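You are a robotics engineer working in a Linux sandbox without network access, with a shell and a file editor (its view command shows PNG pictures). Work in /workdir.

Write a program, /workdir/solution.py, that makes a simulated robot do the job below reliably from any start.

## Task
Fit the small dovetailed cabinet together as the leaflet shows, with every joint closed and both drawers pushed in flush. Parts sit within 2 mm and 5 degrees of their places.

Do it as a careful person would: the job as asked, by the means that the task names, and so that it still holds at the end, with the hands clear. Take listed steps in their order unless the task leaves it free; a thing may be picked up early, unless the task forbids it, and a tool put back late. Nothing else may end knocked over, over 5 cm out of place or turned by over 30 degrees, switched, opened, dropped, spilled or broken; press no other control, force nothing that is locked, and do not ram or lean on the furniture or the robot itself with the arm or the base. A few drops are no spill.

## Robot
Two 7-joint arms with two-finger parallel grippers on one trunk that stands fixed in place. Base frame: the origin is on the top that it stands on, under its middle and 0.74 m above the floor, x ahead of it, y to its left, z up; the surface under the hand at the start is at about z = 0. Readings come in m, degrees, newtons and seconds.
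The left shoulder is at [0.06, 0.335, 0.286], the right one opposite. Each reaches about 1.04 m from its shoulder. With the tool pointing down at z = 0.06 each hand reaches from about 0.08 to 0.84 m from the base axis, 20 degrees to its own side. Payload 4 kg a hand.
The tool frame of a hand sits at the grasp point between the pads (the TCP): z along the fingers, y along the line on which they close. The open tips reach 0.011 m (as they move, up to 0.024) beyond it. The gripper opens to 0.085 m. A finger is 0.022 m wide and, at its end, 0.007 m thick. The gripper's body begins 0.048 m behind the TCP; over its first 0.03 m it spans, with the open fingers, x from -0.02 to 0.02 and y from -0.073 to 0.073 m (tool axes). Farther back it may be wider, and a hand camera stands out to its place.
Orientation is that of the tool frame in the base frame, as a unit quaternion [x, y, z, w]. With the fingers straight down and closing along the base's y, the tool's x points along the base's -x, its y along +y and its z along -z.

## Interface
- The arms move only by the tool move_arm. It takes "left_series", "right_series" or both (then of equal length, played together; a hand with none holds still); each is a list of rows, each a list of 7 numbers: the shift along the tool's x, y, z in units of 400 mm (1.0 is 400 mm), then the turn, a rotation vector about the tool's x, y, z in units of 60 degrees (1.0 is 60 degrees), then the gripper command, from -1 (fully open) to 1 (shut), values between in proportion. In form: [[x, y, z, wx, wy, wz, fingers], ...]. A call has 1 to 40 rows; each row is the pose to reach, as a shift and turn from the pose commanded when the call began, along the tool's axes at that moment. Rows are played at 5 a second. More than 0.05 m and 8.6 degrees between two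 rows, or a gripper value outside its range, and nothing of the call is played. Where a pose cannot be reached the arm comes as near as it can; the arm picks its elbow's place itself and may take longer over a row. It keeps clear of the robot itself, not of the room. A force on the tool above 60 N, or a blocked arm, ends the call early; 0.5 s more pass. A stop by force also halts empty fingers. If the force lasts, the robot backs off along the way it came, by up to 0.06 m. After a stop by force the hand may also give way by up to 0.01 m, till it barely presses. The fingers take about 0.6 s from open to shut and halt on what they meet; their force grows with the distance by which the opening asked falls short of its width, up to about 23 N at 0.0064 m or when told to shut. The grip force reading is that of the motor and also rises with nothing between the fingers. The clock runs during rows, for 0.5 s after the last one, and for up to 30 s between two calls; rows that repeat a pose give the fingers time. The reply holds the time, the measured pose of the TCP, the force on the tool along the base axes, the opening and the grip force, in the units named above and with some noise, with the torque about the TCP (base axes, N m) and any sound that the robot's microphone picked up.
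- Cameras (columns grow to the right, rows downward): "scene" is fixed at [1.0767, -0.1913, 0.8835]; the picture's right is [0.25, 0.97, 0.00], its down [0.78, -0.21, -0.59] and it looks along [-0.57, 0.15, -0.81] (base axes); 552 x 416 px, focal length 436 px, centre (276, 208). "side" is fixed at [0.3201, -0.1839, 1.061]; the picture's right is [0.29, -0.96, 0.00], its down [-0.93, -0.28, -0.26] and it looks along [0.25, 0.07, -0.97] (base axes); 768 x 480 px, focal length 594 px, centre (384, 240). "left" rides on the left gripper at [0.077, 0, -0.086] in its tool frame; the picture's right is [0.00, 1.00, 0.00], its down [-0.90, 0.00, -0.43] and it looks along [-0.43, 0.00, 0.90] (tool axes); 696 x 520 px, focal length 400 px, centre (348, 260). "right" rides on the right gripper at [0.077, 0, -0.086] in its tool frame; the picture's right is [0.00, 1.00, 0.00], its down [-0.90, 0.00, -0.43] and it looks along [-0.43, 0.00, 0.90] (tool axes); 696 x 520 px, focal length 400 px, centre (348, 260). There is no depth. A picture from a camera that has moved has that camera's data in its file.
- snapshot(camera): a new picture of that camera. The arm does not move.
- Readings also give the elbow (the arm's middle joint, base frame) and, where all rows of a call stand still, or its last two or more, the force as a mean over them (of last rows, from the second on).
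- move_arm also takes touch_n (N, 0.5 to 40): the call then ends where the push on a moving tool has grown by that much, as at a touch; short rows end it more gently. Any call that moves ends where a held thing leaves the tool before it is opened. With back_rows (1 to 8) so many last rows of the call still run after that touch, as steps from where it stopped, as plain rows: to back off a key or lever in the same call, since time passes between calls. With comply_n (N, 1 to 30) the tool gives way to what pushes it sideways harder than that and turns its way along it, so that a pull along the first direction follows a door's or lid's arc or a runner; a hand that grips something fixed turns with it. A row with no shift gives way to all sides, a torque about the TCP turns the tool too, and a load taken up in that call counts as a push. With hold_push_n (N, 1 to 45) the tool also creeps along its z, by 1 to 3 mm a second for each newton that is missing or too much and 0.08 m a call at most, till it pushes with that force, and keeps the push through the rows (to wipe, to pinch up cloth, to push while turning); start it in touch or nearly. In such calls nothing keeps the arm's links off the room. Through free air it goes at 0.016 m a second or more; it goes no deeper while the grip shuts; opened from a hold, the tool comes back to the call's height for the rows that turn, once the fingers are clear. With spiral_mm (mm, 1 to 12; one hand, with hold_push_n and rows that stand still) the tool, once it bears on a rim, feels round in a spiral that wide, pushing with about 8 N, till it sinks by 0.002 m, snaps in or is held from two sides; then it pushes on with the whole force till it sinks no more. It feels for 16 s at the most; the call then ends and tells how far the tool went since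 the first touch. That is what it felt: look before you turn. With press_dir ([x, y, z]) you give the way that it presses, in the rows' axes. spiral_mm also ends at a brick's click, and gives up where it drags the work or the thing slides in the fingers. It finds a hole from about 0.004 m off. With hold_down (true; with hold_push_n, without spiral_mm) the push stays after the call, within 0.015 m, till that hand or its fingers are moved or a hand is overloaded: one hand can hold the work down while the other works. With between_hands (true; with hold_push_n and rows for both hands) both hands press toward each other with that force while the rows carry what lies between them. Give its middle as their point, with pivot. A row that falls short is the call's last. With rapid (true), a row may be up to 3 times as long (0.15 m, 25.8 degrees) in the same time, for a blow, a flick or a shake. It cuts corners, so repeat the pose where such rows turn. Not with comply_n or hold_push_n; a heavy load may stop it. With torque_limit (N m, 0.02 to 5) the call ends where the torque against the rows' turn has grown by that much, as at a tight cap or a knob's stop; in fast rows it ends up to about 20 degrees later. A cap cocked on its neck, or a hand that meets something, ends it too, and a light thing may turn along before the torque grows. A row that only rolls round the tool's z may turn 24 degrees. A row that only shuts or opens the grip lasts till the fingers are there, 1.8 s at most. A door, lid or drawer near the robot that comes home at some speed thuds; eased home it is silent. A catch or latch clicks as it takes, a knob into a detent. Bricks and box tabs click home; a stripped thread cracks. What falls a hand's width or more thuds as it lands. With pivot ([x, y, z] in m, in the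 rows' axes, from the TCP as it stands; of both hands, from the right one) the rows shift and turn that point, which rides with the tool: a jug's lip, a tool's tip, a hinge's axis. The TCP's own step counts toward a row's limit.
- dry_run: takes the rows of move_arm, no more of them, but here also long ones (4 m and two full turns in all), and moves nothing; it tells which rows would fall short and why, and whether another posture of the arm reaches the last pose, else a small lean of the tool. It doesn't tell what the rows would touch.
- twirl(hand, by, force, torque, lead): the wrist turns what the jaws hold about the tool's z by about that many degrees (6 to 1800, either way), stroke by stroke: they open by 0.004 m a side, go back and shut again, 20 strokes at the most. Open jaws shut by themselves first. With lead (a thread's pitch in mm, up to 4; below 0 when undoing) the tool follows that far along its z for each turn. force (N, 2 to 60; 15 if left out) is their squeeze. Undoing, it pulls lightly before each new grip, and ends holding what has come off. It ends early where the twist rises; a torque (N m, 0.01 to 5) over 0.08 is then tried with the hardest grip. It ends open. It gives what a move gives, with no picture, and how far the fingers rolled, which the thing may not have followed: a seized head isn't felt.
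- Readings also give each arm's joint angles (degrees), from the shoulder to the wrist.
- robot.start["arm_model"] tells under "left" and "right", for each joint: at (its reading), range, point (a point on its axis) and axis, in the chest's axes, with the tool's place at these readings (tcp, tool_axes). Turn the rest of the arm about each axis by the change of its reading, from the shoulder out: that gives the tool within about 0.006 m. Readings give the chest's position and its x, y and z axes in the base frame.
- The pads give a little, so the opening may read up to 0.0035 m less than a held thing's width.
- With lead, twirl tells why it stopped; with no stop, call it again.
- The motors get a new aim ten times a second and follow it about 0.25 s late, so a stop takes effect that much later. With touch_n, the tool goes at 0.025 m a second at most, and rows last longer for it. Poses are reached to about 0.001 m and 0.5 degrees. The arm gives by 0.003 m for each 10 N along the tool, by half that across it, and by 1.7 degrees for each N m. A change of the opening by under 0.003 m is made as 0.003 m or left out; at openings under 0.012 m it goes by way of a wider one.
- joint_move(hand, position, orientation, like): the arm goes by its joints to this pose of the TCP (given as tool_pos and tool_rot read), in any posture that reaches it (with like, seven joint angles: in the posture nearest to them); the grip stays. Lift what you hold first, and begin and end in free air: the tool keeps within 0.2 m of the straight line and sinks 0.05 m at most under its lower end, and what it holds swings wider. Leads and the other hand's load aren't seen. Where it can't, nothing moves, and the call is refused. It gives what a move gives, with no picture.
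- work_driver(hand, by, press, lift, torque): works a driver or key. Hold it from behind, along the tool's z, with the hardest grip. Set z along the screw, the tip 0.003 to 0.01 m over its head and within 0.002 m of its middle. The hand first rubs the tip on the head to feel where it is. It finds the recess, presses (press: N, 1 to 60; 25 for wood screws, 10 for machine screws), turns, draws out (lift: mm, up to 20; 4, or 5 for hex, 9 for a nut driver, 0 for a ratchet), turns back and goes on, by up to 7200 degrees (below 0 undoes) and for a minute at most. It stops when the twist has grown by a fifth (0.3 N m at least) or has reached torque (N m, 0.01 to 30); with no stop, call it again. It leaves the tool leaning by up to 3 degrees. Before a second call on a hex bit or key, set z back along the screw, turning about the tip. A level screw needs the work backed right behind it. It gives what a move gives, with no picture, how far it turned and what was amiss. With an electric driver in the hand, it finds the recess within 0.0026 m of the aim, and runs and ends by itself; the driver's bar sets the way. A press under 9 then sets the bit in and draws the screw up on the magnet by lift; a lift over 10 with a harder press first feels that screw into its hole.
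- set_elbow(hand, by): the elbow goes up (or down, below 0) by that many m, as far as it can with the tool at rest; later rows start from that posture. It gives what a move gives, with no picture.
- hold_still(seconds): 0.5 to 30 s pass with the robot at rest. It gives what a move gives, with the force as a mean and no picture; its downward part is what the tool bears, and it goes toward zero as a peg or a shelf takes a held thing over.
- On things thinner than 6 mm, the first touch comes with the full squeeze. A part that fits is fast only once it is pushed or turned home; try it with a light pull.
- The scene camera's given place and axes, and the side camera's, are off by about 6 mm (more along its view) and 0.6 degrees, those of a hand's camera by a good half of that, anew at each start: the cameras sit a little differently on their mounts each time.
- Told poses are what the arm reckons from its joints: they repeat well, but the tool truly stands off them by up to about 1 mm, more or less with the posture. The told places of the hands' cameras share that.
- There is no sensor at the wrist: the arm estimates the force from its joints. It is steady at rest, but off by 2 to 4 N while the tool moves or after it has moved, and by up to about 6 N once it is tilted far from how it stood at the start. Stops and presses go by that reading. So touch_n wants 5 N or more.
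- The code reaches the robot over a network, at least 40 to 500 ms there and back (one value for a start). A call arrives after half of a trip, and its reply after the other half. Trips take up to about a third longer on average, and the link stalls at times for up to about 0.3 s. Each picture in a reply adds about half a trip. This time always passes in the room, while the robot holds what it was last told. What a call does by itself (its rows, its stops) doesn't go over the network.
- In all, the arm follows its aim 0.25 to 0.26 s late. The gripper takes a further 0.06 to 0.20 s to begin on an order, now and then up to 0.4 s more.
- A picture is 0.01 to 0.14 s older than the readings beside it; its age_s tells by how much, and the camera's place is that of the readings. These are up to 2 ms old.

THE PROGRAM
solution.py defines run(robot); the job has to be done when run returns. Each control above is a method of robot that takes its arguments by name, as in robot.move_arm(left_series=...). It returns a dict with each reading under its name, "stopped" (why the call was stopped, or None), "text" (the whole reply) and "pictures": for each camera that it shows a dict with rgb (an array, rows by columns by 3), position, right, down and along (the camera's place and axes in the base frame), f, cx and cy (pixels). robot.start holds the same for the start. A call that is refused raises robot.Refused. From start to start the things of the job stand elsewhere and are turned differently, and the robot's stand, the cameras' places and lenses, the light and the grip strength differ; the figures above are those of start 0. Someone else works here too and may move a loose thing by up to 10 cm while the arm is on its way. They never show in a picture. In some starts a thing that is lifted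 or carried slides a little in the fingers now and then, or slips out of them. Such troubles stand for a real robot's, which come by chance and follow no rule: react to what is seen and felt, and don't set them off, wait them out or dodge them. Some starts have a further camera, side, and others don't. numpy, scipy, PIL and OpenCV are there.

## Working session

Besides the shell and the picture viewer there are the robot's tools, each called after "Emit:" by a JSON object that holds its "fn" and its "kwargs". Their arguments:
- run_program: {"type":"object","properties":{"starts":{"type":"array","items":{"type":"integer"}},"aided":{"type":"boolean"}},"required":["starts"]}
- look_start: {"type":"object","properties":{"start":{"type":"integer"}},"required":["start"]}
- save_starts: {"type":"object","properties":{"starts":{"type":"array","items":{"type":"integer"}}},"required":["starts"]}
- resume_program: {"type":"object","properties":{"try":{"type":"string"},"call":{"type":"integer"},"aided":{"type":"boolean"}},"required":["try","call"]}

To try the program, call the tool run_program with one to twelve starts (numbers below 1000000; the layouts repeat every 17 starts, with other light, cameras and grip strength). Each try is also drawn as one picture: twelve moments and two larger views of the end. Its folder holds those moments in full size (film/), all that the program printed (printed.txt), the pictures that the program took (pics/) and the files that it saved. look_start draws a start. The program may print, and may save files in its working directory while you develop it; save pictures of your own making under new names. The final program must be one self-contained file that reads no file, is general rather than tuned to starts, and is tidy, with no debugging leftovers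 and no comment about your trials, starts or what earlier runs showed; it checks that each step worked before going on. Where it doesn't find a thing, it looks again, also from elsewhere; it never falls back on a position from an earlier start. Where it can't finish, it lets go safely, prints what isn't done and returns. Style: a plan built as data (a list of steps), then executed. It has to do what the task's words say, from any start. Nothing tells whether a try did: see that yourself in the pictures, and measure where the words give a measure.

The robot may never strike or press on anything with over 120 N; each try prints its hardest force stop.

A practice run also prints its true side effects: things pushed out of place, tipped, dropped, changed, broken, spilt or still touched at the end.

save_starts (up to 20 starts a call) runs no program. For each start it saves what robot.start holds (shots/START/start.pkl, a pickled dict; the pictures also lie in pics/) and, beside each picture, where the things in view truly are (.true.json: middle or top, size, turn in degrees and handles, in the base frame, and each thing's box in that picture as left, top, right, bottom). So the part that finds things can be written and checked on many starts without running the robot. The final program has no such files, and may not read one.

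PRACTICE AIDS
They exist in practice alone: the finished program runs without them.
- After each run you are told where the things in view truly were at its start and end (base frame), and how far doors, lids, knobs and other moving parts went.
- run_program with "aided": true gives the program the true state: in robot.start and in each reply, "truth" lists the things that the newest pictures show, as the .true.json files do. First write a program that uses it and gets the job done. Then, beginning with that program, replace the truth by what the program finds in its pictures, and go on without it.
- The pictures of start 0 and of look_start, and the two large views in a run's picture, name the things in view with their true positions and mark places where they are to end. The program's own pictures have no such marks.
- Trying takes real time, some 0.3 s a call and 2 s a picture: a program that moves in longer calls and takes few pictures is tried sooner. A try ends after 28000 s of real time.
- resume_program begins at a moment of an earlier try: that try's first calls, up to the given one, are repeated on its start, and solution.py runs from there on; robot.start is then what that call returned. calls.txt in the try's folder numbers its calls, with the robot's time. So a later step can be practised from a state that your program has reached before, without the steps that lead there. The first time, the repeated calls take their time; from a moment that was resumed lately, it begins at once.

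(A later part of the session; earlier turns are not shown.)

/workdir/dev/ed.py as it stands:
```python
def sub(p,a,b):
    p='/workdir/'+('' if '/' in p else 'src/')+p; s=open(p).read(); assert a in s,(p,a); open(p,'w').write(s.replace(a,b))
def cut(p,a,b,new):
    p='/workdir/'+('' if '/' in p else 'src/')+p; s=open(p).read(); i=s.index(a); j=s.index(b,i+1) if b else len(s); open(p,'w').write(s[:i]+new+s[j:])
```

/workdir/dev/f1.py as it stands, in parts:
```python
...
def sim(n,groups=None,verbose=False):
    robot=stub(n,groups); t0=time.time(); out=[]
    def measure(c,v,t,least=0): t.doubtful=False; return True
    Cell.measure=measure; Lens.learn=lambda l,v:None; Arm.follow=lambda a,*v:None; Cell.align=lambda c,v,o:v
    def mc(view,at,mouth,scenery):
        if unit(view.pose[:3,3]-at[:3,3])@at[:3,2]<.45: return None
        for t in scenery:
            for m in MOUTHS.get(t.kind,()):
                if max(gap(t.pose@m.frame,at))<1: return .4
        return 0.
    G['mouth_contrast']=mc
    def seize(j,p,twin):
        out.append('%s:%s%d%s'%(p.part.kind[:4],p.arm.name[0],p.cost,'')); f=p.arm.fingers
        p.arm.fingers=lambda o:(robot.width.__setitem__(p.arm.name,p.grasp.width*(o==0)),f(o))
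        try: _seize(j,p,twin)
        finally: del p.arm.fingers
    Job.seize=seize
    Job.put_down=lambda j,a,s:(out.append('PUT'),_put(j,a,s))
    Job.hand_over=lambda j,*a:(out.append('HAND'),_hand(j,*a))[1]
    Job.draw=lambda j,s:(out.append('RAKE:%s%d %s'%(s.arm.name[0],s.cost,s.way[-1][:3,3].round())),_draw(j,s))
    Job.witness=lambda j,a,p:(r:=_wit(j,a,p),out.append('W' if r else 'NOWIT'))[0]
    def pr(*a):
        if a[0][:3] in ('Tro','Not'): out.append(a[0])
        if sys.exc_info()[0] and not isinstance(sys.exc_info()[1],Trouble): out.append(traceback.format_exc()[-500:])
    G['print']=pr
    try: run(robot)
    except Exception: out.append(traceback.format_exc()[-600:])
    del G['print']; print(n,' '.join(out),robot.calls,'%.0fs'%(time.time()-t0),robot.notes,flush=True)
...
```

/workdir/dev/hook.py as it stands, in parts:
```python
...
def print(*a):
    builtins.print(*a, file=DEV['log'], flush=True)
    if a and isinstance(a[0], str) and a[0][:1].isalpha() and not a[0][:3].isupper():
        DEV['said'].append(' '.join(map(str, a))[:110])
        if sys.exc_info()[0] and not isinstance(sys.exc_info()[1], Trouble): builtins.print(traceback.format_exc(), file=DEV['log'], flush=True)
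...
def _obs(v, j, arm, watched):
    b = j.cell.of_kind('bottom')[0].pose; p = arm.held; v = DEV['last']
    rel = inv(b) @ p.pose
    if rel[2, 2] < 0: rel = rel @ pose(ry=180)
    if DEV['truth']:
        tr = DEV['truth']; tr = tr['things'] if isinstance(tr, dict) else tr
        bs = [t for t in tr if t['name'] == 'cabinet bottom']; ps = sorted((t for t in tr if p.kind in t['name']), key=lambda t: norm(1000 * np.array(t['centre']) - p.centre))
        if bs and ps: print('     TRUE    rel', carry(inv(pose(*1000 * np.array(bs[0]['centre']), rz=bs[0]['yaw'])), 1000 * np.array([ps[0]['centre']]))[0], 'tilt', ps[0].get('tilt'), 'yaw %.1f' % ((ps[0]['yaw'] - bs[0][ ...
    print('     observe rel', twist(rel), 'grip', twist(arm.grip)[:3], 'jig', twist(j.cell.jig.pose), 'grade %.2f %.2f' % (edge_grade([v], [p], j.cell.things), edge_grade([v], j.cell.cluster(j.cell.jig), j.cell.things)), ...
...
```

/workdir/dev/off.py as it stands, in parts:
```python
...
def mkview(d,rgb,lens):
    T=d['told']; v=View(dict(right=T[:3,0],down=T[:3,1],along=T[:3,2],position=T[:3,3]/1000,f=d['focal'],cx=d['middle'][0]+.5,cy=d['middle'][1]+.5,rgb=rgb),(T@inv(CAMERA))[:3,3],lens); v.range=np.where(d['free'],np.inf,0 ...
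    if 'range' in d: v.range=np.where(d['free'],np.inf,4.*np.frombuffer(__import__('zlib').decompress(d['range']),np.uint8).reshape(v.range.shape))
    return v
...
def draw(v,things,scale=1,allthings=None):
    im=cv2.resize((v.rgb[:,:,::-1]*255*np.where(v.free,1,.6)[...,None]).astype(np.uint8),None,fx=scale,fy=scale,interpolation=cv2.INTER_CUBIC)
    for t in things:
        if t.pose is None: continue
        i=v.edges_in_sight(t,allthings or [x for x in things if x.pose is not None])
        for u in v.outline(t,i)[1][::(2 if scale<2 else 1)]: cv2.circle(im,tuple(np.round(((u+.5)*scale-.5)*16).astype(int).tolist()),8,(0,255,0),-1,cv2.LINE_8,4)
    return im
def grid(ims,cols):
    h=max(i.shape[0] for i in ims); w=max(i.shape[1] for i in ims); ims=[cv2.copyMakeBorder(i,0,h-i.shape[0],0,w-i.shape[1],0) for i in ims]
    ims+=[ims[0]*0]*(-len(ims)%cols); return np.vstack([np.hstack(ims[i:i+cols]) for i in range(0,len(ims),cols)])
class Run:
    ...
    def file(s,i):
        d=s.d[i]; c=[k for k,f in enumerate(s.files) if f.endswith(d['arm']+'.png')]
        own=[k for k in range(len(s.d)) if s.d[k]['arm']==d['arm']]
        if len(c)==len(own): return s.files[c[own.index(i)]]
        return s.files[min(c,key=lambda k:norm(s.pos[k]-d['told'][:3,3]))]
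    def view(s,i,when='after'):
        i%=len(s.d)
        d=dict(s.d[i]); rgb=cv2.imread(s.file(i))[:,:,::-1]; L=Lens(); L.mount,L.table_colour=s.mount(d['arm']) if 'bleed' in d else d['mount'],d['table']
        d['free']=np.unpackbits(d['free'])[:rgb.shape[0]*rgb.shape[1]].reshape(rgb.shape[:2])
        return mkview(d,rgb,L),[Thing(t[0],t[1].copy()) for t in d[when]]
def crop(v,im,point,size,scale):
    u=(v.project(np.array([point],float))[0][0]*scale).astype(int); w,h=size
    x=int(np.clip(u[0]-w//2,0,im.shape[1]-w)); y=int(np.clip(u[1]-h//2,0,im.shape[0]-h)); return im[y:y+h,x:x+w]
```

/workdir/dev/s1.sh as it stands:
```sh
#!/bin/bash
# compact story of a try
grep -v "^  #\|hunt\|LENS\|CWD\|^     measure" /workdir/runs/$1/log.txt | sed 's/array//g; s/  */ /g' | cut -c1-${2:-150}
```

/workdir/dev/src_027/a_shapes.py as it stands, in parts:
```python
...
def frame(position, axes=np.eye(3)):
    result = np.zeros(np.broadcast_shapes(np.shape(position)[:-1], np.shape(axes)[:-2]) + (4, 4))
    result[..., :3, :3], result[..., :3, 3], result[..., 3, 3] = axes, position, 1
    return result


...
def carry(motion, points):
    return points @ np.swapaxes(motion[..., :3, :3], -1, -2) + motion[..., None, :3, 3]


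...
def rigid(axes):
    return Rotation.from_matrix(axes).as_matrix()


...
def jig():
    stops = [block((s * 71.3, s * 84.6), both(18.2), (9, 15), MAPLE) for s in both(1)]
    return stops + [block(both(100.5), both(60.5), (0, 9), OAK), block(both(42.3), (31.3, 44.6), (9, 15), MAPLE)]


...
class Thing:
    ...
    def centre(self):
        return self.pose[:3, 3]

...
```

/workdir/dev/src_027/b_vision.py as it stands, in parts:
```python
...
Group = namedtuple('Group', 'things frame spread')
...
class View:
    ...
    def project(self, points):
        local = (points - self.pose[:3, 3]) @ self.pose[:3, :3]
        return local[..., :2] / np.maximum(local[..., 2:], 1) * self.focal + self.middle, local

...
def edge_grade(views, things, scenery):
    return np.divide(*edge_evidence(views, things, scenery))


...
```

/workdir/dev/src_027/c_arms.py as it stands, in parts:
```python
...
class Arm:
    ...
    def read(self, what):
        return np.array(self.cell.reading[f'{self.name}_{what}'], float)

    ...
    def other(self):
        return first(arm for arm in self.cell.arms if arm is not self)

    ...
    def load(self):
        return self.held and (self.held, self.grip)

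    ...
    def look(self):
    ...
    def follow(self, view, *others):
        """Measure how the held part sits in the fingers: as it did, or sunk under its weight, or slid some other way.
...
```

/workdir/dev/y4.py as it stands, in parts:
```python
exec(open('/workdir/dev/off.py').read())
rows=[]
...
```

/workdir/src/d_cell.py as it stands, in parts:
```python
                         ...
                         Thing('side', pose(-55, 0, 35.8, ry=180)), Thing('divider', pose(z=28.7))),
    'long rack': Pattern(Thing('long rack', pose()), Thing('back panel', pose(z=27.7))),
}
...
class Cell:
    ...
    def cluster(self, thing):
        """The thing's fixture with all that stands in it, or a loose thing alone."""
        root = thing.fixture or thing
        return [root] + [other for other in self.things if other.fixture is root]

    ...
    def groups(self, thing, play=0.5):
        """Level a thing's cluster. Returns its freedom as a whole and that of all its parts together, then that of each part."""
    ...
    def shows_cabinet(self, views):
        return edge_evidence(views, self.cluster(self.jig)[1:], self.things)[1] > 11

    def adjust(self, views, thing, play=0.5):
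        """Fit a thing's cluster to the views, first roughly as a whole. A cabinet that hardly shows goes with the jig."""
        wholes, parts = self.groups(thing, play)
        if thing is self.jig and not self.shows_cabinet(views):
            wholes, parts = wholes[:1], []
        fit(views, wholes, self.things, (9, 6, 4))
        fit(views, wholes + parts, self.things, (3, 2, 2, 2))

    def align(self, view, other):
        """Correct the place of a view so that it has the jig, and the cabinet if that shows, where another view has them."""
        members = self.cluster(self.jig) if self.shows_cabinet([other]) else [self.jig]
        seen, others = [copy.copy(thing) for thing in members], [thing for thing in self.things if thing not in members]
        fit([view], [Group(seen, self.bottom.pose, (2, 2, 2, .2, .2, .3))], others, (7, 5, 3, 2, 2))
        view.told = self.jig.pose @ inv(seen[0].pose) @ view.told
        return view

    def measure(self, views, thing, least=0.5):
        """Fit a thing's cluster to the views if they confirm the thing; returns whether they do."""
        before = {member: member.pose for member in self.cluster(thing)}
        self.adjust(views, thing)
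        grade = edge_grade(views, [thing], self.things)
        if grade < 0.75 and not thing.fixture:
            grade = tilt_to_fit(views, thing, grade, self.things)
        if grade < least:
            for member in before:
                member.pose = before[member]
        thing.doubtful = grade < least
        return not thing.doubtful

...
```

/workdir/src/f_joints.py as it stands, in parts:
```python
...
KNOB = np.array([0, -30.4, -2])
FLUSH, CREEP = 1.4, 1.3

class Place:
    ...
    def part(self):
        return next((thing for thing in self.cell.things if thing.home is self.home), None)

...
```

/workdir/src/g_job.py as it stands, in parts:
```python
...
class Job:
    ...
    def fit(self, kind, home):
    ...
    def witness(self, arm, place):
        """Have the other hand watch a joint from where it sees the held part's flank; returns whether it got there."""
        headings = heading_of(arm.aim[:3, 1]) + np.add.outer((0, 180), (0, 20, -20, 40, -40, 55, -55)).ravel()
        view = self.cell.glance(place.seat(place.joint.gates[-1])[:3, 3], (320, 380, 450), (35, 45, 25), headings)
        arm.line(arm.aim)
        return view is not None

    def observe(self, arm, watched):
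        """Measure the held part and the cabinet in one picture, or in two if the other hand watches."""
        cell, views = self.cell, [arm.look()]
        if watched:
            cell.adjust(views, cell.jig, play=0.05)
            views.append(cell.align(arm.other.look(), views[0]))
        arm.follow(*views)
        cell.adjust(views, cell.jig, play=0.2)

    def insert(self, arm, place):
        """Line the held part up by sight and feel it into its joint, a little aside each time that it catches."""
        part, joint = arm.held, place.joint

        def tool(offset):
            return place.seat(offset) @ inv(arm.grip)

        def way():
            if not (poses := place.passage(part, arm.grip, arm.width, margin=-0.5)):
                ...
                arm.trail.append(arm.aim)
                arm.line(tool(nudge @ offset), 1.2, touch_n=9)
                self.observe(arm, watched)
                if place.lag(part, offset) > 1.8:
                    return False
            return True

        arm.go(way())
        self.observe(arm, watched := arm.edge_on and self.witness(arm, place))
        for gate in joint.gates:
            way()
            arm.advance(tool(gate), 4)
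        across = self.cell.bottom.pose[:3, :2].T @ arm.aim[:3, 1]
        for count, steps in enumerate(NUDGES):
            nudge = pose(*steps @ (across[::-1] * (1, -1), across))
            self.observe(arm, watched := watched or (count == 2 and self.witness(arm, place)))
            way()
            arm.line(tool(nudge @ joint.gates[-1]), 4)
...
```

```bash
cd /workdir && python3 - <<'E'
import sys; sys.path.insert(0,'dev')
from ed import *
cut('d_cell.py','''    def adjust(self, views, thing, play=0.5):''','''    def measure(self''','''    def adjust(self, views, thing, play=0.5):
        """Fit a thing's cluster to the views, first roughly as a whole."""
        wholes, parts = self.groups(thing, play)
        fit(views, wholes, self.things, (9, 6, 4))
        fit(views, wholes + parts, self.things, (3, 2, 2, 2))

    def align(self, view, landmarks):
        """Correct the place of a view so that it has some things where another camera has just seen them."""
        seen, others = [copy.copy(thing) for thing in landmarks], [thing for thing in self.things if thing not in landmarks]
        fit([view], [Group(seen, frame(seen[0].centre), (2, 2, 2, .2, .2, .3))], others, (7, 5, 3, 2, 2))
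        view.told = landmarks[0].pose @ inv(seen[0].pose) @ view.told
        return view

''')
cut('g_job.py','''    def observe(self, arm, watched):''','''    def insert(self''','''    def observe(self, arm, watched):
        """Measure the held part and the cabinet. A watching hand's picture is tied in by whichever the first one shows better."""
        cell, views = self.cell, [arm.look()]
        blind = not cell.shows_cabinet(views)
        if watched and not blind:
            cell.adjust(views, cell.jig, play=0.05)
            views.append(cell.align(arm.other.look(), cell.cluster(cell.jig)))
        arm.follow(*views)
        if watched and blind:
            views.append(cell.align(arm.other.look(), [arm.held]))
        if watched or not blind:
            cell.adjust(views, cell.jig, play=0.2)

''')
sub('g_job.py','''        self.observe(arm, watched := arm.edge_on and self.witness(arm, place))
''','''        watched = (arm.edge_on or not self.cell.shows_cabinet([arm.look()])) and self.witness(arm, place)
        self.observe(arm, watched)
''')
E
cat > dev/y5.py <<'E'
exec(open('/workdir/dev/off.py').read())
class C(Cell):
    def __init__(s): pass
for name,lo,hi in (('028_start502003',66,84),('027_start500016',113,135),('027_start501002',0,999),('027_start505010',0,999),('028_start505010',0,999),('028_start500016',0,999)):
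    R=Run(name); n=0
    for i in range(lo,min(hi,len(R.d)-1)):
        d=R.d[i]; held=[k for k,t in enumerate(d['before']) if t[2]]
        if not held or R.d[i+1]['arm']==d['arm'] or d['after'][held[0]][0] in ('back panel','divider'): continue
        v,th=R.view(i); w,_=R.view(i+1); part=th[held[0]]
        if norm(part.centre-th[0].centre)>130: continue
        import json
        j=json.load(open(R.file(i+1)[:-3]+'json')); axes=rigid(np.array([j[k] for k in('right','down','along')]).T)
        w.told=frame(1000*np.array(j['position']),axes)
        c=C(); c.things=th; c.jig,c.bottom=th[:2]
        for t,a in zip(th,R.d[i]['after']):
            if a[2] is not None and t is not part: t.home=a[2]; t.fixture=c.jig
        c.jig.rest=np.eye(4)
        if c.shows_cabinet([v]): continue
        if n: 
            for t,p in keep.items(): th[t].pose=p
        else: # start from the estimate before the witness came
            for k,t in enumerate(th):
                if t is not part: t.pose=R.d[i-6]['after'][k][1].copy()
        n+=1
        if n>7: break
        t0=w.told; c.align(w,[part]); c.adjust([v,w],c.jig,.2)
        keep={k:t.pose for k,t in enumerate(th) if t is not part}
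        tr=d['truth']; tr=tr['things'] if isinstance(tr,dict) else tr
        bs=[t for t in tr if t['name']=='cabinet bottom']; ps=sorted((t for t in tr if part.kind in t['name']),key=lambda t:norm(1000*np.array(t['centre'])-part.centre))
        print(name,i,part.kind,'shift',(w.told-t0)[:3,3].round(1),'rel',(part.centre-c.bottom.centre).round(1),'true',1000*(np.array(ps[0]['centre'])-bs[0]['centre']) if bs else '','bot',c.bottom.centre.round(1),'g %.2f %.2f'%(edge_grade([w],[part],th),edge_grade([w],c.cluster(c.jig),th)))
E
python3 dev/y5.py
```

```text
028_start502003 67 top shift [0.  0.1 0.2] rel [ 0.6  1.5 62.5] true [ 1.  2. 62.] bot [295.4 -30.2  14.1] g 0.79 0.75
028_start502003 69 top shift [-0.3  0.4  0.6] rel [ 0.   3.3 59.5] true [ 0.  3. 59.] bot [295.3 -30.6  14.2] g 0.79 0.75
028_start502003 71 top shift [0.2 0.3 0.5] rel [-0.   2.9 62.7] true [ 1.  3. 62.] bot [295.5 -30.2  13.8] g 0.80 0.76
028_start502003 73 top shift [-0.3  0.4  0.3] rel [-0.   6.3 59.8] true [ 0.  6. 59.] bot [295.4 -30.4  13.9] g 0.81 0.74
028_start502003 75 top shift [0.4 0.5 0.7] rel [-0.2  6.2 63.3] true [ 0.  6. 63.] bot [295.6 -30.3  14.2] g 0.78 0.72
028_start502003 77 top shift [-0.2  0.3  0.7] rel [ 0.9  9.3 59.9] true [ 1.  9. 60.] bot [295.4 -30.5  14. ] g 0.81 0.74
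028_start502003 79 top shift [0.3 0.4 0.8] rel [ 0.7  8.9 62.9] true [ 1.  9. 63.] bot [295.5 -30.6  14.3] g 0.77 0.73
027_start500016 114 drawer shift [0.1 1.2 0.7] rel [ 31.7 -68.7  23.5] true [ 33. -69.  23.] bot [582.2  -3.1  13.9] g 0.82 0.87
027_start500016 116 drawer shift [-0.   1.2  1.1] rel [ 32.9 -58.3  22.9] true [ 34. -59.  23.] bot [581.5  -3.7  14.9] g 0.83 0.85
027_start500016 118 drawer shift [0.1 1.2 0.8] rel [ 32.2 -61.1  21.2] true [ 33. -62.  21.] bot [581.6  -3.6  14.4] g 0.80 0.85
027_start500016 120 drawer shift [-0.6  0.7  1. ] rel [ 32.3 -58.9  24.5] true [ 33. -60.  24.] bot [581.4  -3.7  14.6] g 0.76 0.84
027_start500016 122 drawer shift [0.6 1.4 1.3] rel [ 33.4 -66.2  22.6] true [ 34. -67.  23.] bot [581.8  -3.7  15.3] g 0.82 0.84
027_start500016 124 drawer shift [-0.   1.5  0.7] rel [ 31.8 -64.   22.5] true [ 33. -65.  22.] bot [581.4  -3.6  14.6] g 0.80 0.84
027_start500016 126 drawer shift [0.2 1.2 0.8] rel [ 31.7 -65.4  21.2] true [ 33. -66.  21.] bot [581.6  -3.6  14.6] g 0.82 0.84
027_start501002 151 drawer shift [ 0.8  2.1 -0.1] rel [ 30.4 -60.3  24.2] true [ 31. -60.  24.] bot [580.4  -2.6  14.7] g 0.40 0.85
027_start501002 153 drawer shift [ 0.2  0.  -1. ] rel [ 31.2 -66.9  22.1] true [ 31. -68.  22.] bot [579.   -4.2  14.5] g 0.81 0.86
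027_start501002 155 drawer shift [ 0.2  0.4 -0.4] rel [ 31.1 -58.8  21.7] true [ 31. -59.  22.] bot [579.6  -4.4  14.6] g 0.84 0.85
027_start501002 157 drawer shift [ 0.1  0.5 -0.6] rel [ 31.8 -60.1  21.5] true [ 32. -61.  22.] bot [579.3  -4.2  14.5] g 0.83 0.86
027_start501002 159 drawer shift [-0.9  1.3 -0.8] rel [ 31.9 -55.8  24.7] true [ 32. -57.  25.] bot [579.   -3.7  14. ] g 0.83 0.82
027_start501002 161 drawer shift [ 0.1  0.1 -0.8] rel [ 30.8 -66.1  21.5] true [ 31. -67.  22.] bot [578.9  -4.3  14.5] g 0.82 0.86
027_start501002 163 drawer shift [-0.1  1.  -1. ] rel [ 31.8 -59.3  21.9] true [ 32. -61.  22.] bot [579.  -4.  14.] g 0.83 0.86
027_start505010 137 drawer shift [1.1 1.6 0.2] rel [-31.5 -60.2  24.6] true [-31. -59.  24.] bot [580.   -2.5  13.9] g 0.48 0.87
027_start505010 139 drawer shift [-0.7  0.1  0.7] rel [-31.1 -67.6  22. ] true [-31. -68.  22.] bot [579.4  -4.   14.3] g 0.87 0.89
027_start505010 141 drawer shift [ 0.4 -0.3  0.6] rel [-31.5 -59.8  22.8] true [-32. -61.  22.] bot [579.5  -4.3  14.7] g 0.84 0.88
027_start505010 143 drawer shift [ 0.5 -0.9  0.4] rel [-31.5 -59.   21.7] true [-32. -60.  21.] bot [579.3  -4.9  14.6] g 0.84 0.88
027_start505010 145 drawer shift [-0.1 -0.1  0.8] rel [-32.2 -55.6  24.8] true [-32. -57.  25.] bot [579.3  -4.6  14.5] g 0.86 0.85
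027_start505010 147 drawer shift [ 0.8 -0.2  0.3] rel [-31.1 -67.4  21.7] true [-31. -69.  22.] bot [579.6  -4.2  14.7] g 0.84 0.87
027_start505010 149 drawer shift [ 0.8 -0.9  0.1] rel [-32.1 -61.1  22.5] true [-32. -62.  22.] bot [579.5  -4.9  14.4] g 0.81 0.87
028_start505010 112 drawer shift [ 1.6  3.4 -0.1] rel [-30.8 -58.8  24. ] true [-32. -56.  24.] bot [577.9  -1.3  15. ] g 0.50 0.76
028_start505010 114 drawer shift [ 0.2 -0.2  0.5] rel [-32.5 -66.1  22.4] true [-33. -67.  22.] bot [578.9  -4.7  14.5] g 0.86 0.86
028_start505010 116 drawer shift [-0.4  0.5  0.8] rel [-32.2 -59.   23. ] true [-33. -59.  23.] bot [578.7  -4.4  14.3] g 0.86 0.86
028_start505010 118 drawer shift [0.2 0.2 0.6] rel [-32.2 -58.5  21.5] true [-33. -59.  21.] bot [578.8  -4.6  14.5] g 0.86 0.88
028_start505010 120 drawer shift [-0.   0.7  0.3] rel [-32.  -52.2  24.2] true [-33. -53.  24.] bot [578.8  -4.5  14.2] g 0.87 0.85
028_start500016 138 drawer shift [-0.7 -0.1 -0.5] rel [-30.  -54.7  23.1] true [-31. -55.  23.] bot [580.1  -4.4  15.1] g 0.41 0.87
028_start500016 140 drawer shift [-1.3  0.2 -0.8] rel [-32.1 -65.8  23.3] true [-33. -66.  23.] bot [580.1  -4.7  14.3] g 0.84 0.88
```

```bash
cd /workdir && cat > dev/y6.py <<'E'
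exec(open('/workdir/dev/off.py').read())
rows=[]
for path in sorted(sum((glob.glob('/workdir/runs/'+g) for g in sys.argv[1:]),[])):
    try: D=pickle.load(open(path+'/views.pkl','rb'))
    except Exception: continue
    d=D[-1]; tr=d['truth']
    if not tr: continue
    tr=tr['things'] if isinstance(tr,dict) else tr
    tops=[t for t in tr if t['name'] in('cabinet top','cabinet side','cabinet handle')]
    if len(tops)<4: continue
    top=[t for t in d['after'] if t[0]=='top'][0][1]; mid=np.mean([1000*np.array(t['centre']) for t in tops],axis=0)
    for k,p,h in d['after']:
        if k=='drawer' and h is not None:
            c=min((1000*np.array(t['centre']) for t in tr if 'drawer' in t['name']),key=lambda c:norm(c-p[:3,3]))
            rows.append((((p[:3,3]-top[:3,3])@top[:3,1])+12,((c-mid)@top[:3,1])+12))
rows=np.array(rows); print(rows.T.round(1)); print(rows.mean(0),rows.std(0))
E
python3 dev/y6.py '02[4-8]*'
```

```text
[[-0.1  0.2 -0.5  0.1 -0.5 -1.  -0.3  0.1 -0.1  0.3 -0.6 -0.9 -0.7  0.  -1.   0.9 -0.4 -0.4 -0.5 -0.9 -0.2 -0.8 -0.3 -0.2  0.1 -0.2 -0.8 -0.6 -0.6 -0.  -1.  -0.3 -0.4 -0.4  0.1 -0. ]
 [ 0.1 -0.1 -0.7  0.2 -0.9 -1.2  0.1 -0.7 -0.6 -0.1  0.3 -0.4 -0.7 -0.4  1.4  1.  -0.4 -0.1 -1.  -0.1 -0.8 -1.2 -0.  -0.5 -0.5 -0.1 -0.8  0.1 -0.3 -0.7 -1.9 -0.7  0.1 -0.2 -0.3 -0.7]]
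[-0.33 -0.35] [0.41 0.6 ]
```

```bash
cd /workdir && sed -i 's/^FLUSH, CREEP = 1.4, 1.3/FLUSH, CREEP = 1.1, 1.3/' src/f_joints.py && sed -i 's/Cell.align=lambda c,v,o:v/Cell.align=lambda c,v,o:v/' dev/f1.py && ./build.sh && OMP_NUM_THREADS=1 python3 dev/f1.py 3
```

```text
3 side:r41 W side:r33 W back:r25 W divi:r27 W top:l78 NOWIT hand:r74 W draw:l53 W draw:l78 W 231 14s []
```

Emit:
{"fn": "run_program", "kwargs": {"starts": [502003,501002,500016,142,144,150,156,146], "aided": true}}

```text
start 502003: the program ran to its end; ended at 1102 s after 468 calls; force stops 0; side effects: none; picture: runs/029_start502003/film.png
truly, at the start (base frame, m): cabinet top middle [0.392, -0.115, 0.005], turned 85.0 degrees; cabinet side middle [0.215, 0.255, 0.036], turned 90.0 degrees; small drawer middle [0.305, -0.245, 0.02], turned 146.0 degrees; cabinet side middle [0.215, 0.145, 0.036], turned -90.0 degrees; small drawer middle [0.183, -0.261, 0.02], turned 114.0 degrees; divider middle [0.215, 0.2, 0.029], turned -90.0 degrees; back panel middle [0.367, 0.2, 0.028], turned -90.0 degrees; cabinet handle middle [0.163, -0.091, 0.015], turned 151.0 degrees; cabinet bottom middle [0.295, -0.03, 0.014], turned -90.0 degrees; leaflet middle [0.601, -0.054, 0.133], turned -91.0 degrees
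truly, at the end (base frame, m): cabinet top middle [0.296, -0.03, 0.064], turned -90.0 degrees; cabinet side middle [0.296, 0.035, 0.039], turned 90.0 degrees; small drawer middle [0.283, 0.002, 0.039], turned -90.0 degrees; cabinet side middle [0.296, -0.095, 0.039], turned -90.0 degrees; small drawer middle [0.283, -0.062, 0.039], turned -90.0 degrees; divider middle [0.29, -0.03, 0.039], turned -90.0 degrees; back panel middle [0.318, -0.03, 0.039], turned -90.0 degrees; cabinet handle middle [0.296, -0.03, 0.077], turned 90.0 degrees
real 1541 cpu 200 ['Trouble: the divider slipped out of the right hand.', 'Trouble: the top is not where it was seen.', 'Trouble: the drawer slipped out of the left hand.', 'The cabinet is together.']

start 501002: the program ran to its end; ended at 1602 s after 1101 calls; force stops 0; side effects: none; picture: runs/029_start501002/film.png
truly, at the start (base frame, m): cabinet top middle [0.648, -0.142, 0.005], turned 14.0 degrees; cabinet side middle [0.295, -0.085, 0.036], turned 180.0 degrees; small drawer middle [0.826, -0.177, 0.02], turned 163.0 degrees; cabinet side middle [0.405, -0.085, 0.036], turned 0.0 degrees; small drawer middle [0.602, 0.135, 0.02], turned -156.0 degrees; divider middle [0.35, -0.085, 0.029], turned 0.0 degrees; back panel middle [0.35, 0.067, 0.028], turned 0.0 degrees; cabinet handle middle [0.582, -0.098, 0.015], turned -6.0 degrees; leaflet middle [0.625, 0.319, 0.133], turned 1.0 degrees; cabinet bottom middle [0.58, -0.005, 0.014], turned 0.0 degrees
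truly, at the end (base frame, m): cabinet top middle [0.648, -0.142, 0.005], turned 14.0 degrees; cabinet side middle [0.509, -0.006, 0.039], turned 180.0 degrees; small drawer middle [0.826, -0.177, 0.02], turned 163.0 degrees; cabinet side middle [0.222, 0.156, 0.005], turned 146.0 degrees; small drawer middle [0.602, 0.135, 0.02], turned -156.0 degrees; divider middle [0.35, -0.085, 0.029], turned 0.0 degrees; back panel middle [0.303, 0.242, 0.02], turned 60.0 degrees; cabinet handle middle [0.582, -0.098, 0.015], turned -6.0 degrees; cabinet bottom middle [0.581, -0.006, 0.014], turned 0.0 degrees; leaflet middle [0.625, 0.319, 0.133], turned 1.0 degrees
real 2328 cpu 282 ['Trouble: the side slipped out of the right hand.', 'Trouble: the side does not go in.', 'Trouble: the side does not go in.', 'Trouble: the side slipped out of the right hand.', 'Trouble: the side slipped out of the right hand.', 'CRASH tions)\n  File "solution.py", line 2253, in _call\n    if DEV[\'n\'] > 1100: raise RuntimeError(\'too many calls\')\n                        ^^^^^^^^^^^^^^^^^^^^^^^^^^^^^^^^^^^^\nRuntimeError: too many calls\n']

start 500016: the program ran to its end; ended at 1104 s after 525 calls; force stops 0; side effects: none; picture: runs/029_start500016/film.png
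truly, at the start (base frame, m): cabinet top middle [0.648, -0.142, 0.005], turned 14.0 degrees; cabinet side middle [0.295, -0.085, 0.036], turned 180.0 degrees; small drawer middle [0.826, -0.177, 0.02], turned 163.0 degrees; cabinet side middle [0.405, -0.085, 0.036], turned 0.0 degrees; small drawer middle [0.602, 0.135, 0.02], turned -156.0 degrees; divider middle [0.35, -0.085, 0.029], turned 0.0 degrees; back panel middle [0.35, 0.067, 0.028], turned 0.0 degrees; cabinet handle middle [0.582, -0.098, 0.015], turned -6.0 degrees; leaflet middle [0.625, 0.319, 0.133], turned 1.0 degrees; cabinet bottom middle [0.58, -0.005, 0.014], turned 0.0 degrees
truly, at the end (base frame, m): cabinet top middle [0.581, -0.005, 0.064], turned 0.0 degrees; cabinet side middle [0.515, -0.005, 0.039], turned 180.0 degrees; small drawer middle [0.548, -0.017, 0.039], turned 0.0 degrees; cabinet side middle [0.646, -0.005, 0.039], turned 0.0 degrees; small drawer middle [0.613, -0.016, 0.039], turned 0.0 degrees; divider middle [0.581, -0.011, 0.039], turned 0.0 degrees; back panel middle [0.58, 0.017, 0.039], turned 0.0 degrees; cabinet handle middle [0.58, -0.005, 0.077], turned 0.0 degrees
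real 1622 cpu 308 ['Trouble: the side slipped out of the right hand.', 'Trouble: the top slipped out of the right hand.', 'Trouble: the drawer is not where it was seen.', 'Trouble: the drawer does not go flush.', 'The cabinet is together.']

start 142: the program ran to its end; ended at 870 s after 441 calls; force stops 0; side effects: none; picture: runs/029_start142/film.png
truly, at the start (base frame, m): cabinet top middle [0.352, -0.079, 0.005], turned -160.0 degrees; cabinet side middle [0.215, 0.355, 0.036], turned 90.0 degrees; small drawer middle [0.085, -0.183, 0.02], turned -138.0 degrees; cabinet side middle [0.215, 0.245, 0.036], turned -90.0 degrees; small drawer middle [0.201, -0.214, 0.02], turned -178.0 degrees; divider middle [0.215, 0.3, 0.029], turned -90.0 degrees; back panel middle [0.367, 0.3, 0.028], turned -90.0 degrees; cabinet handle middle [0.177, 0.019, 0.015], turned -22.0 degrees; leaflet middle [0.581, 0.094, 0.133], turned -88.0 degrees; cabinet bottom middle [0.295, 0.07, 0.014], turned -90.0 degrees
truly, at the end (base frame, m): cabinet top middle [0.295, 0.07, 0.064], turned -91.0 degrees; cabinet side middle [0.296, 0.135, 0.039], turned 89.0 degrees; small drawer middle [0.282, 0.038, 0.039], turned -90.0 degrees; cabinet side middle [0.294, 0.005, 0.039], turned -91.0 degrees; small drawer middle [0.283, 0.103, 0.039], turned -91.0 degrees; divider middle [0.29, 0.07, 0.039], turned -91.0 degrees; back panel middle [0.317, 0.07, 0.039], turned -91.0 degrees; cabinet handle middle [0.295, 0.071, 0.077], turned 89.0 degrees
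real 1150 cpu 127 ['Trouble: the side slipped out of the right hand.', 'Trouble: the back panel slipped out of the right hand.', 'Trouble: the top is not where it was seen.', 'The cabinet is together.']

start 144: the program ran to its end; ended at 776 s after 358 calls; force stops 0; side effects: none; picture: runs/029_start144/film.png
truly, at the start (base frame, m): cabinet top middle [0.936, -0.066, 0.005], turned -99.0 degrees; cabinet side middle [0.295, -0.085, 0.036], turned 180.0 degrees; small drawer middle [0.551, 0.087, 0.02], turned 11.0 degrees; cabinet side middle [0.405, -0.085, 0.036], turned 0.0 degrees; small drawer middle [0.718, 0.022, 0.02], turned 77.0 degrees; divider middle [0.35, -0.085, 0.029], turned 0.0 degrees; back panel middle [0.35, 0.067, 0.028], turned 0.0 degrees; cabinet handle middle [0.451, -0.097, 0.015], turned -70.0 degrees; leaflet middle [0.691, 0.285, 0.133], turned -12.0 degrees; cabinet bottom middle [0.58, -0.005, 0.014], turned 0.0 degrees
truly, at the end (base frame, m): cabinet top middle [0.581, -0.005, 0.064], turned 0.0 degrees; cabinet side middle [0.516, -0.005, 0.039], turned -180.0 degrees; small drawer middle [0.612, -0.015, 0.039], turned 0.0 degrees; cabinet side middle [0.646, -0.004, 0.039], turned 0.0 degrees; small drawer middle [0.549, -0.017, 0.039], turned 0.0 degrees; divider middle [0.581, -0.01, 0.039], turned 0.0 degrees; back panel middle [0.581, 0.017, 0.039], turned 0.0 degrees; cabinet handle middle [0.581, -0.005, 0.077], turned 0.0 degrees
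real 1116 cpu 162 ['The cabinet is together.']

start 150: the program ran to its end; ended at 660 s after 321 calls; force stops 0; side effects: none; picture: runs/029_start150/film.png
truly, at the start (base frame, m): cabinet top middle [0.118, -0.128, 0.005], turned -119.0 degrees; cabinet side middle [0.165, 0.255, 0.036], turned 90.0 degrees; small drawer middle [0.338, -0.22, 0.02], turned 99.0 degrees; cabinet side middle [0.165, 0.145, 0.036], turned -90.0 degrees; small drawer middle [0.184, -0.267, 0.02], turned -96.0 degrees; divider middle [0.165, 0.2, 0.029], turned -90.0 degrees; back panel middle [0.317, 0.2, 0.028], turned -90.0 degrees; cabinet handle middle [0.087, -0.095, 0.015], turned -113.0 degrees; leaflet middle [0.546, -0.076, 0.133], turned -98.0 degrees; cabinet bottom middle [0.245, -0.03, 0.014], turned -90.0 degrees
truly, at the end (base frame, m): cabinet top middle [0.245, -0.03, 0.064], turned -90.0 degrees; cabinet side middle [0.245, 0.035, 0.039], turned 90.0 degrees; small drawer middle [0.232, -0.062, 0.039], turned -90.0 degrees; cabinet side middle [0.245, -0.095, 0.039], turned -90.0 degrees; small drawer middle [0.232, 0.002, 0.039], turned -90.0 degrees; divider middle [0.239, -0.03, 0.039], turned -90.0 degrees; back panel middle [0.267, -0.031, 0.039], turned -90.0 degrees; cabinet handle middle [0.245, -0.031, 0.077], turned -90.0 degrees
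real 884 cpu 90 ['Trouble: the drawer is not where it was seen.', 'The cabinet is together.']

start 156: the program ran to its end; ended at 622 s after 340 calls; force stops 0; side effects: none; picture: runs/029_start156/film.png
truly, at the start (base frame, m): cabinet top middle [0.074, -0.19, 0.005], turned 118.0 degrees; cabinet side middle [0.215, 0.255, 0.036], turned 90.0 degrees; small drawer middle [0.17, 0.007, 0.02], turned -40.0 degrees; cabinet side middle [0.215, 0.145, 0.036], turned -90.0 degrees; small drawer middle [0.389, 0.055, 0.02], turned -146.0 degrees; divider middle [0.215, 0.2, 0.029], turned -90.0 degrees; back panel middle [0.367, 0.2, 0.028], turned -90.0 degrees; cabinet handle middle [0.151, 0.171, 0.015], turned -68.0 degrees; leaflet middle [0.612, 0.007, 0.133], turned -85.0 degrees; cabinet bottom middle [0.295, -0.03, 0.014], turned -90.0 degrees
truly, at the end (base frame, m): cabinet top middle [0.295, -0.03, 0.064], turned -90.0 degrees; cabinet side middle [0.295, 0.035, 0.039], turned 90.0 degrees; small drawer middle [0.282, 0.002, 0.039], turned -89.0 degrees; cabinet side middle [0.295, -0.095, 0.039], turned -90.0 degrees; small drawer middle [0.282, -0.062, 0.039], turned -90.0 degrees; divider middle [0.29, -0.03, 0.039], turned -90.0 degrees; back panel middle [0.317, -0.03, 0.039], turned -90.0 degrees; cabinet handle middle [0.295, -0.03, 0.077], turned -90.0 degrees
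real 875 cpu 78 ['Trouble: the back panel slipped out of the right hand.', 'The cabinet is together.']

start 146: the program ran to its end; ended at 579 s after 295 calls; force stops 0; side effects: none; picture: runs/029_start146/film.png
truly, at the start (base frame, m): cabinet top middle [0.392, -0.115, 0.005], turned 85.0 degrees; cabinet side middle [0.215, 0.255, 0.036], turned 90.0 degrees; small drawer middle [0.305, -0.245, 0.02], turned 146.0 degrees; cabinet side middle [0.215, 0.145, 0.036], turned -90.0 degrees; small drawer middle [0.183, -0.261, 0.02], turned 114.0 degrees; divider middle [0.215, 0.2, 0.029], turned -90.0 degrees; back panel middle [0.367, 0.2, 0.028], turned -90.0 degrees; cabinet handle middle [0.163, -0.091, 0.015], turned 151.0 degrees; leaflet middle [0.601, -0.054, 0.133], turned -91.0 degrees; cabinet bottom middle [0.295, -0.03, 0.014], turned -90.0 degrees
truly, at the end (base frame, m): cabinet top middle [0.296, -0.029, 0.064], turned -90.0 degrees; cabinet side middle [0.295, 0.036, 0.039], turned 90.0 degrees; small drawer middle [0.283, -0.061, 0.039], turned -90.0 degrees; cabinet side middle [0.296, -0.094, 0.039], turned -90.0 degrees; small drawer middle [0.283, 0.003, 0.039], turned -90.0 degrees; divider middle [0.29, -0.03, 0.039], turned -90.0 degrees; back panel middle [0.317, -0.03, 0.039], turned -90.0 degrees; cabinet handle middle [0.295, -0.029, 0.077], turned 90.0 degrees
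real 847 cpu 90 ['The cabinet is together.']
```

```bash
cd /workdir && for r in 144 500016 156; do echo == $r; sed -n '/===== push/,$p' runs/029_start$r/log.txt | grep "=====\|SEATED True drawer\|SEATED False\|Trouble\|INSPECT" | sed 's/  */ /g' | cut -c1-100; done; sed -n '/===== push/,$p' runs/029_start144/log.txt | sed 's/  */ /g' | cut -c1-120 | head -32
```

```text
== 144
===== push ('drawer',)
SEATED True drawer [ 0.41 -2.76 -0. 0. -0. -0.14] [ 6.1 10.1]
SEATED True drawer [ 0.34 -0.67 -0. 0. -0. -0.05] [5.3 9.9]
SEATED True drawer [ 0.44 0.98 -0. 0. -0. -0.23] [4.3 8.6]
===== fit ('drawer',)
SEATED True drawer [ 0.05 -25.11 0. 0. 0. -0.45] [10.4 17.2]
===== push ('drawer',)
SEATED True drawer [-0.15 -1.64 -0. -0. 0. 0.04] [ 6.7 10.1]
SEATED True drawer [-0.36 -0.38 -0. -0. 0. 0.01] [ 6.6 10. ]
===== inspect 
SEATED True drawer [-0.1 1.15 -0. -0. 0. 0.16] [7.1 9.7]
SEATED True drawer [-0.22 -0.67 -0. 0. -0. -0.38] [ 7.8 11.5]
INSPECT creep 1.6
===== square 
SEATED True drawer [-0.19 1.17 -0. -0. -0. 0.16] [5.8 8.5]
SEATED True drawer [-0.28 -0.33 -0. -0. 0. -0.13] [ 8.1 11.6]
INSPECT creep 1.6
===== withdraw 
== 500016
===== push ('drawer',)
SEATED True drawer [-0.3 -0.61 -0. 0. 0. 0.16] [5.6 9.7]
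SEATED True drawer [ 0.51 -0.83 -0. 0. -0. -0.3 ] [6.1 9.6]
SEATED True drawer [ 0.63 -0.75 -0. 0. -0. -0.99] [6. 9.6]
SEATED True drawer [ 0.7 -0.93 -0. -0. 0. -1.28] [6.3 9.6]
SEATED True drawer [ 0.88 -0.19 0. 0. -0. -1.52] [6. 9.5]
===== fit ('drawer',)
SEATED True drawer [ -0.24 -24.55 0. 0. 0. 0.18] [10.7 16. ]
===== push ('drawer',)
SEATED True drawer [-0.55 -1.54 -0. -0. 0. 0.55] [6.4 9.8]
SEATED True drawer [-0.41 -0.56 -0. -0. -0. 0.59] [6.3 9.6]
SEATED True drawer [-0.37 -0.77 -0. 0. 0. 0.54] [5.8 9.6]
SEATED True drawer [-0.88 -0.85 -0. 0. 0. 0.81] [6. 9.7]
SEATED True drawer [-0.85 -0.91 -0. 0. -0. 0.78] [6.1 9.7]
Trouble: the drawer does not go flush.
===== recover 
SEATED True drawer [ 0.3 -1. -0. -0. 0. -1.21] [ 7. 11.6]
SEATED True drawer [-0.7 -1.08 -0. 0. 0. 0.12] [ 8.1 11.4]
INSPECT creep 0.6
===== push ('drawer',)
===== inspect 
SEATED True drawer [-0.4 -1.52 -0. -0. -0. -0.55] [5.2 9.9]
SEATED True drawer [-0.73 -1.14 -0. 0. 0. 0.01] [ 7.9 11.4]
INSPECT creep 0.7
===== square 
===== withdraw 
== 156
===== push ('drawer',)
SEATED True drawer [ 0.64 -1.74 -0. -0. -0. 0.09] [6.2 9.9]
SEATED True drawer [ 0.67 -0.3 -0. -0. -0. -0.03] [5.7 9.7]
===== fit ('drawer',)
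SEATED True drawer [ -0.16 -23.58 0. 0. -0. -0.63] [12.7 19.1]
===== push ('drawer',)
SEATED True drawer [-0.15 -1.29 0. -0. -0. -0.54] [ 6.9 10.1]
SEATED True drawer [-0.31 -0.6 0. 0. 0. -0.15] [6.8 9.8]
SEATED True drawer [-0.02 -0.38 -0. -0. 0. -0.26] [5.7 9.7]
===== inspect 
SEATED True drawer [ 1.06 -0.4 -0. 0. -0. -0.28] [ 9.1 11.4]
SEATED True drawer [-0.2 -0.65 0. 0. 0. -0.5 ] [ 8.2 11.7]
INSPECT creep 0.9
===== square 
===== withdraw 
===== push ('drawer',)
 #262 r joint [ 612.5 -104.2 122.7] q [ 17. 46. 1. 73. -12. 59. -100.] dq 1 w 67.3 t 564 
 #263 r move_ [ 612.8 -104.1 122.9] F [ 0.7 0.9 -0.1] w 0.0 t 566 
 #264 r move_ {'touch_n': 9} [612.1 -91.9 58.2] F [4. 0.5 0.4] w 0.0 t 570 
 #265 r move_ {'touch_n': 9} [612.4 -64.3 58.5] F [ 2. -0.4 0.2] w 0.0 t 574 
 #266 r move_ [612.8 -70.6 59.1] F [ 1.8 1.4 -1.5] w 0.0 t 575 
 #267 r move_ [612.3 -82.1 123.4] F [2.2 1.6 0.2] w 0.0 t 578 
 #268 r move_ [612.3 -82.1 123. ] F [2.2 1.5 0.4] w 85.1 t 580 
 #269 r look 79 
SEATED True drawer [ 0.41 -2.76 -0. 0. -0. -0.14] [ 6.1 10.1]
 #270 r move_ [612.3 -82. 123. ] F [2.1 1.6 0.3] w 0.0 t 583 
 #271 r move_ {'touch_n': 9} [611.9 -70.3 58.4] F [ 2.1 0.6 -0.7] w 0.0 t 587 
 #272 r move_ {'touch_n': 9} [612.3 -61.5 58.7] F [2.8 0.9 0.2] w 0.0 t 589 
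 #273 r move_ [611.6 -67.4 58.4] F [ 4.3 1.6 -0.2] w 0.0 t 590 
 #274 r move_ [612.8 -79.8 122.7] F [ 1.6 0. -0.2] w 0.0 t 593 
 #275 r move_ [612.6 -79.7 122.2] F [ 1.7 0.3 -0.3] w 85.1 t 595 
 #276 r look 80 
SEATED True drawer [ 0.34 -0.67 -0. 0. -0. -0.05] [5.3 9.9]
 #277 r move_ [612.7 -79.7 122.2] F [ 1.6 0.2 -0.2] w 0.0 t 597 
 #278 r move_ {'touch_n': 9} [612.3 -68.6 58.6] F [1.8 0.5 0.8] w 0.0 t 601 
 #279 r move_ {'touch_n': 9} [612.5 -60.7 58.3] F [1.6 0.9 0.2] w 0.0 t 603 
 #280 r move_ [612.5 -66.9 58.2] F [2.2 0.7 0.3] w 0.0 t 604 
 #281 r move_ [612.7 -78.6 122.3] F [ 1.6 -0.2 -0.9] w 0.0 t 607 
 #282 r move_ [612.7 -78.5 122.2] F [ 1.6 0. -1. ] w 85.1 t 609 
 #283 r look 81 
SEATED True drawer [ 0.44 0.98 -0. 0. -0. -0.23] [4.3 8.6]
===== fit ('drawer',)
PICK drawer right cost 78 w 55 open 75 lean 20 grip [-21. -0. 21.] at [716. 22. 20.] 
 #284 r move_ [612.7 -78.5 122.1] F [ 1.5 -0.2 -1.1] w 75.2 t 613 
 #285 r joint [706.7 24.2 108.5] q [ 35. 60. 1. 48. 16. 59. -54.] dq 1 w 75.2 t 617 
 #286 r look 82 
 measure drawer [716.8 22.11 20.61 0.06 0. 77.64] grade 0.75 True
```

```bash
cd /workdir && dev/s1.sh 029_start501002 120 | grep -v "observe\|TRUE\|lag\|WITN" | sed -n '/INJECT/,$p' | head -60
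```

```text
INJECT back panel [21.43 4.29 44.86]
Trouble: the back panel slipped out of the right hand.
===== recover 
REFOUND True back panel [626.83 23.06 31.55 5.22 6.39 15.66] True
SEATED False side [ 6.65 -0.04 0.17 -0.13 13.9 -0.54] [22.6 25. ]
SEATED False side [ 6.67 0.08 0.32 0.02 14.4 -0.07] [41.3 46.1]
SEATED True side [-0.28 0.11 -0. -0. 0. 0.08] [28.6 31.2]
INSPECT creep 0.5
===== fit ('side',)
PICK back panel right cost 20 w 4 open 24 lean 8 grip [ 7. -0. 22.] at [627. 23. 32.] DETOUR
PUTDOWN right [300. 240. 19.85 0. 0. 60. ]
Trouble: the side is not where it was seen.
===== recover 
REFOUND True side [651.04 -13.59 39.17 -0.06 13.79 0.53] True
SEATED False side [-0.05 -9.21 -0.41 0.03 0.03 -0.76] [28.6 30.8]
SEATED False side [ -0.1 -11.5 -0.68 -0.06 -0.01 -1.27] [43.2 49.4]
INSPECT creep 1.3
===== fit ('side',)
ORIENT side [650.76 -13.56 39.48 0.36 13.84 0.5 ] True
PICK side right cost 54 w 60 open 80 lean 6 grip [-9. -0. 36.] at [651. -14. 39.] 
Trouble: the side does not go in.
===== recover 
PUTDOWN right [180. 120. 29.65 0. 0. 0. ]
REFOUND True side [508.3 -6.76 39.46 0.7 165.3 -0.16] True
INSPECT creep 2.9
===== fit ('side',)
ORIENT side [180.13 119.95 29.67 0.01 -0.02 0.2 ] True
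ORIENT side [508.14 -6.6 39.23 0.8 165.2 -0.21] True
PICK side right cost 58 w 60 open 80 lean 10 grip [-4. 0. 27.] at [180. 120. 30.] 
Trouble: the side does not go in.
===== recover 
PUTDOWN right [180. 120. 29.65 0. 0. 30. ]
Trouble: the side slipped out of the right hand.
===== recover 
REFOUND True side [403.28 172.97 30.35 -88.73 -17.67 17.68] False
INSPECT creep 1.9
===== fit ('side',)
ORIENT side [403.32 172.82 30.05 -88.7 -17.66 17.67] True
PICK side right cost 54 w 10 open 30 lean 0 grip [-0. 0. 32.] at [403. 173. 30.] DETOUR
PUTDOWN right [180. 60. 30. -80.93 -46.72 46.72]
PICK side right cost 110 w 10 open 30 lean 60 grip [21. 0. 22.] at [180. 60. 30.] 
Trouble: the side does not go in.
===== recover 
PUTDOWN right [180. 180. 29.65 0. 0. 60. ]
INSPECT creep 5.2
===== fit ('side',)
ORIENT side [180.35 179.71 29.68 0.01 -0.02 59.95] True
PICK side right cost 36 w 60 open 80 lean 0 grip [ 0. 0. 26.] at [180. 180. 30.] 
Trouble: the side does not go in.
===== recover 
PUTDOWN right [180. 120. 29.65 0. 0. 60. ]
INSPECT creep 1.0
===== fit ('side',)
ORIENT side [180.19 120.25 29.82 -0.01 0.02 59.87] True
PICK side right cost 60 w 60 open 80 lean 0 grip [-0. 0. 26.] at [180. 120. 30.] 
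Trouble: the side slipped out of the right hand.
===== recover 
REFOUND True side [507.44 105.46 5.55 -33.21 -85.27 -33.13] False
INSPECT creep 1.2
===== fit ('side',)
```

```bash
cd /workdir && cat > dev/y7.py <<'E'
exec(open('/workdir/dev/off.py').read())
R=Run(sys.argv[1]); ims=[]
for i in map(int,sys.argv[2].split(',')):
    v,th=R.view(i); c=carry(th[0].pose,np.array([[0,-30,38.]]))[0]
    d=min((t for t in th if t.kind=='drawer'),key=lambda t:norm(v.project(t.centre[None])[0][0]-(348,260))); c=carry(d.pose,np.array([[0,-18,0.]]))[0]
    sc=float(sys.argv[3]) if len(sys.argv)>3 else 4
    ims+= [crop(v,draw(v,[],sc),c,(680,480),sc),crop(v,draw(v,th,sc),c,(680,480),sc)]
cv2.imwrite('/workdir/pics/v.png',grid(ims,2))
E
grep -n "look" runs/029_start500016/log.txt | tail -14 | tr '\n' ' '; python3 dev/y7.py 029_start500016 -1,-8 3.5
```

```text
715:  #465 r look 129  718:  #466 l look 130  723:  #468 r look 131  726:  #469 l look 132  731:  #471 r look 133  732:  #472 l look 134  740:  #475 r look 135  755:  #488 r look 136  763:  #495 r look 137  771:  #502 r look 138  779:  #509 r look 139  787:  #516 r look 140  794:  #520 r look 141  810:  #524 r look 142  
```

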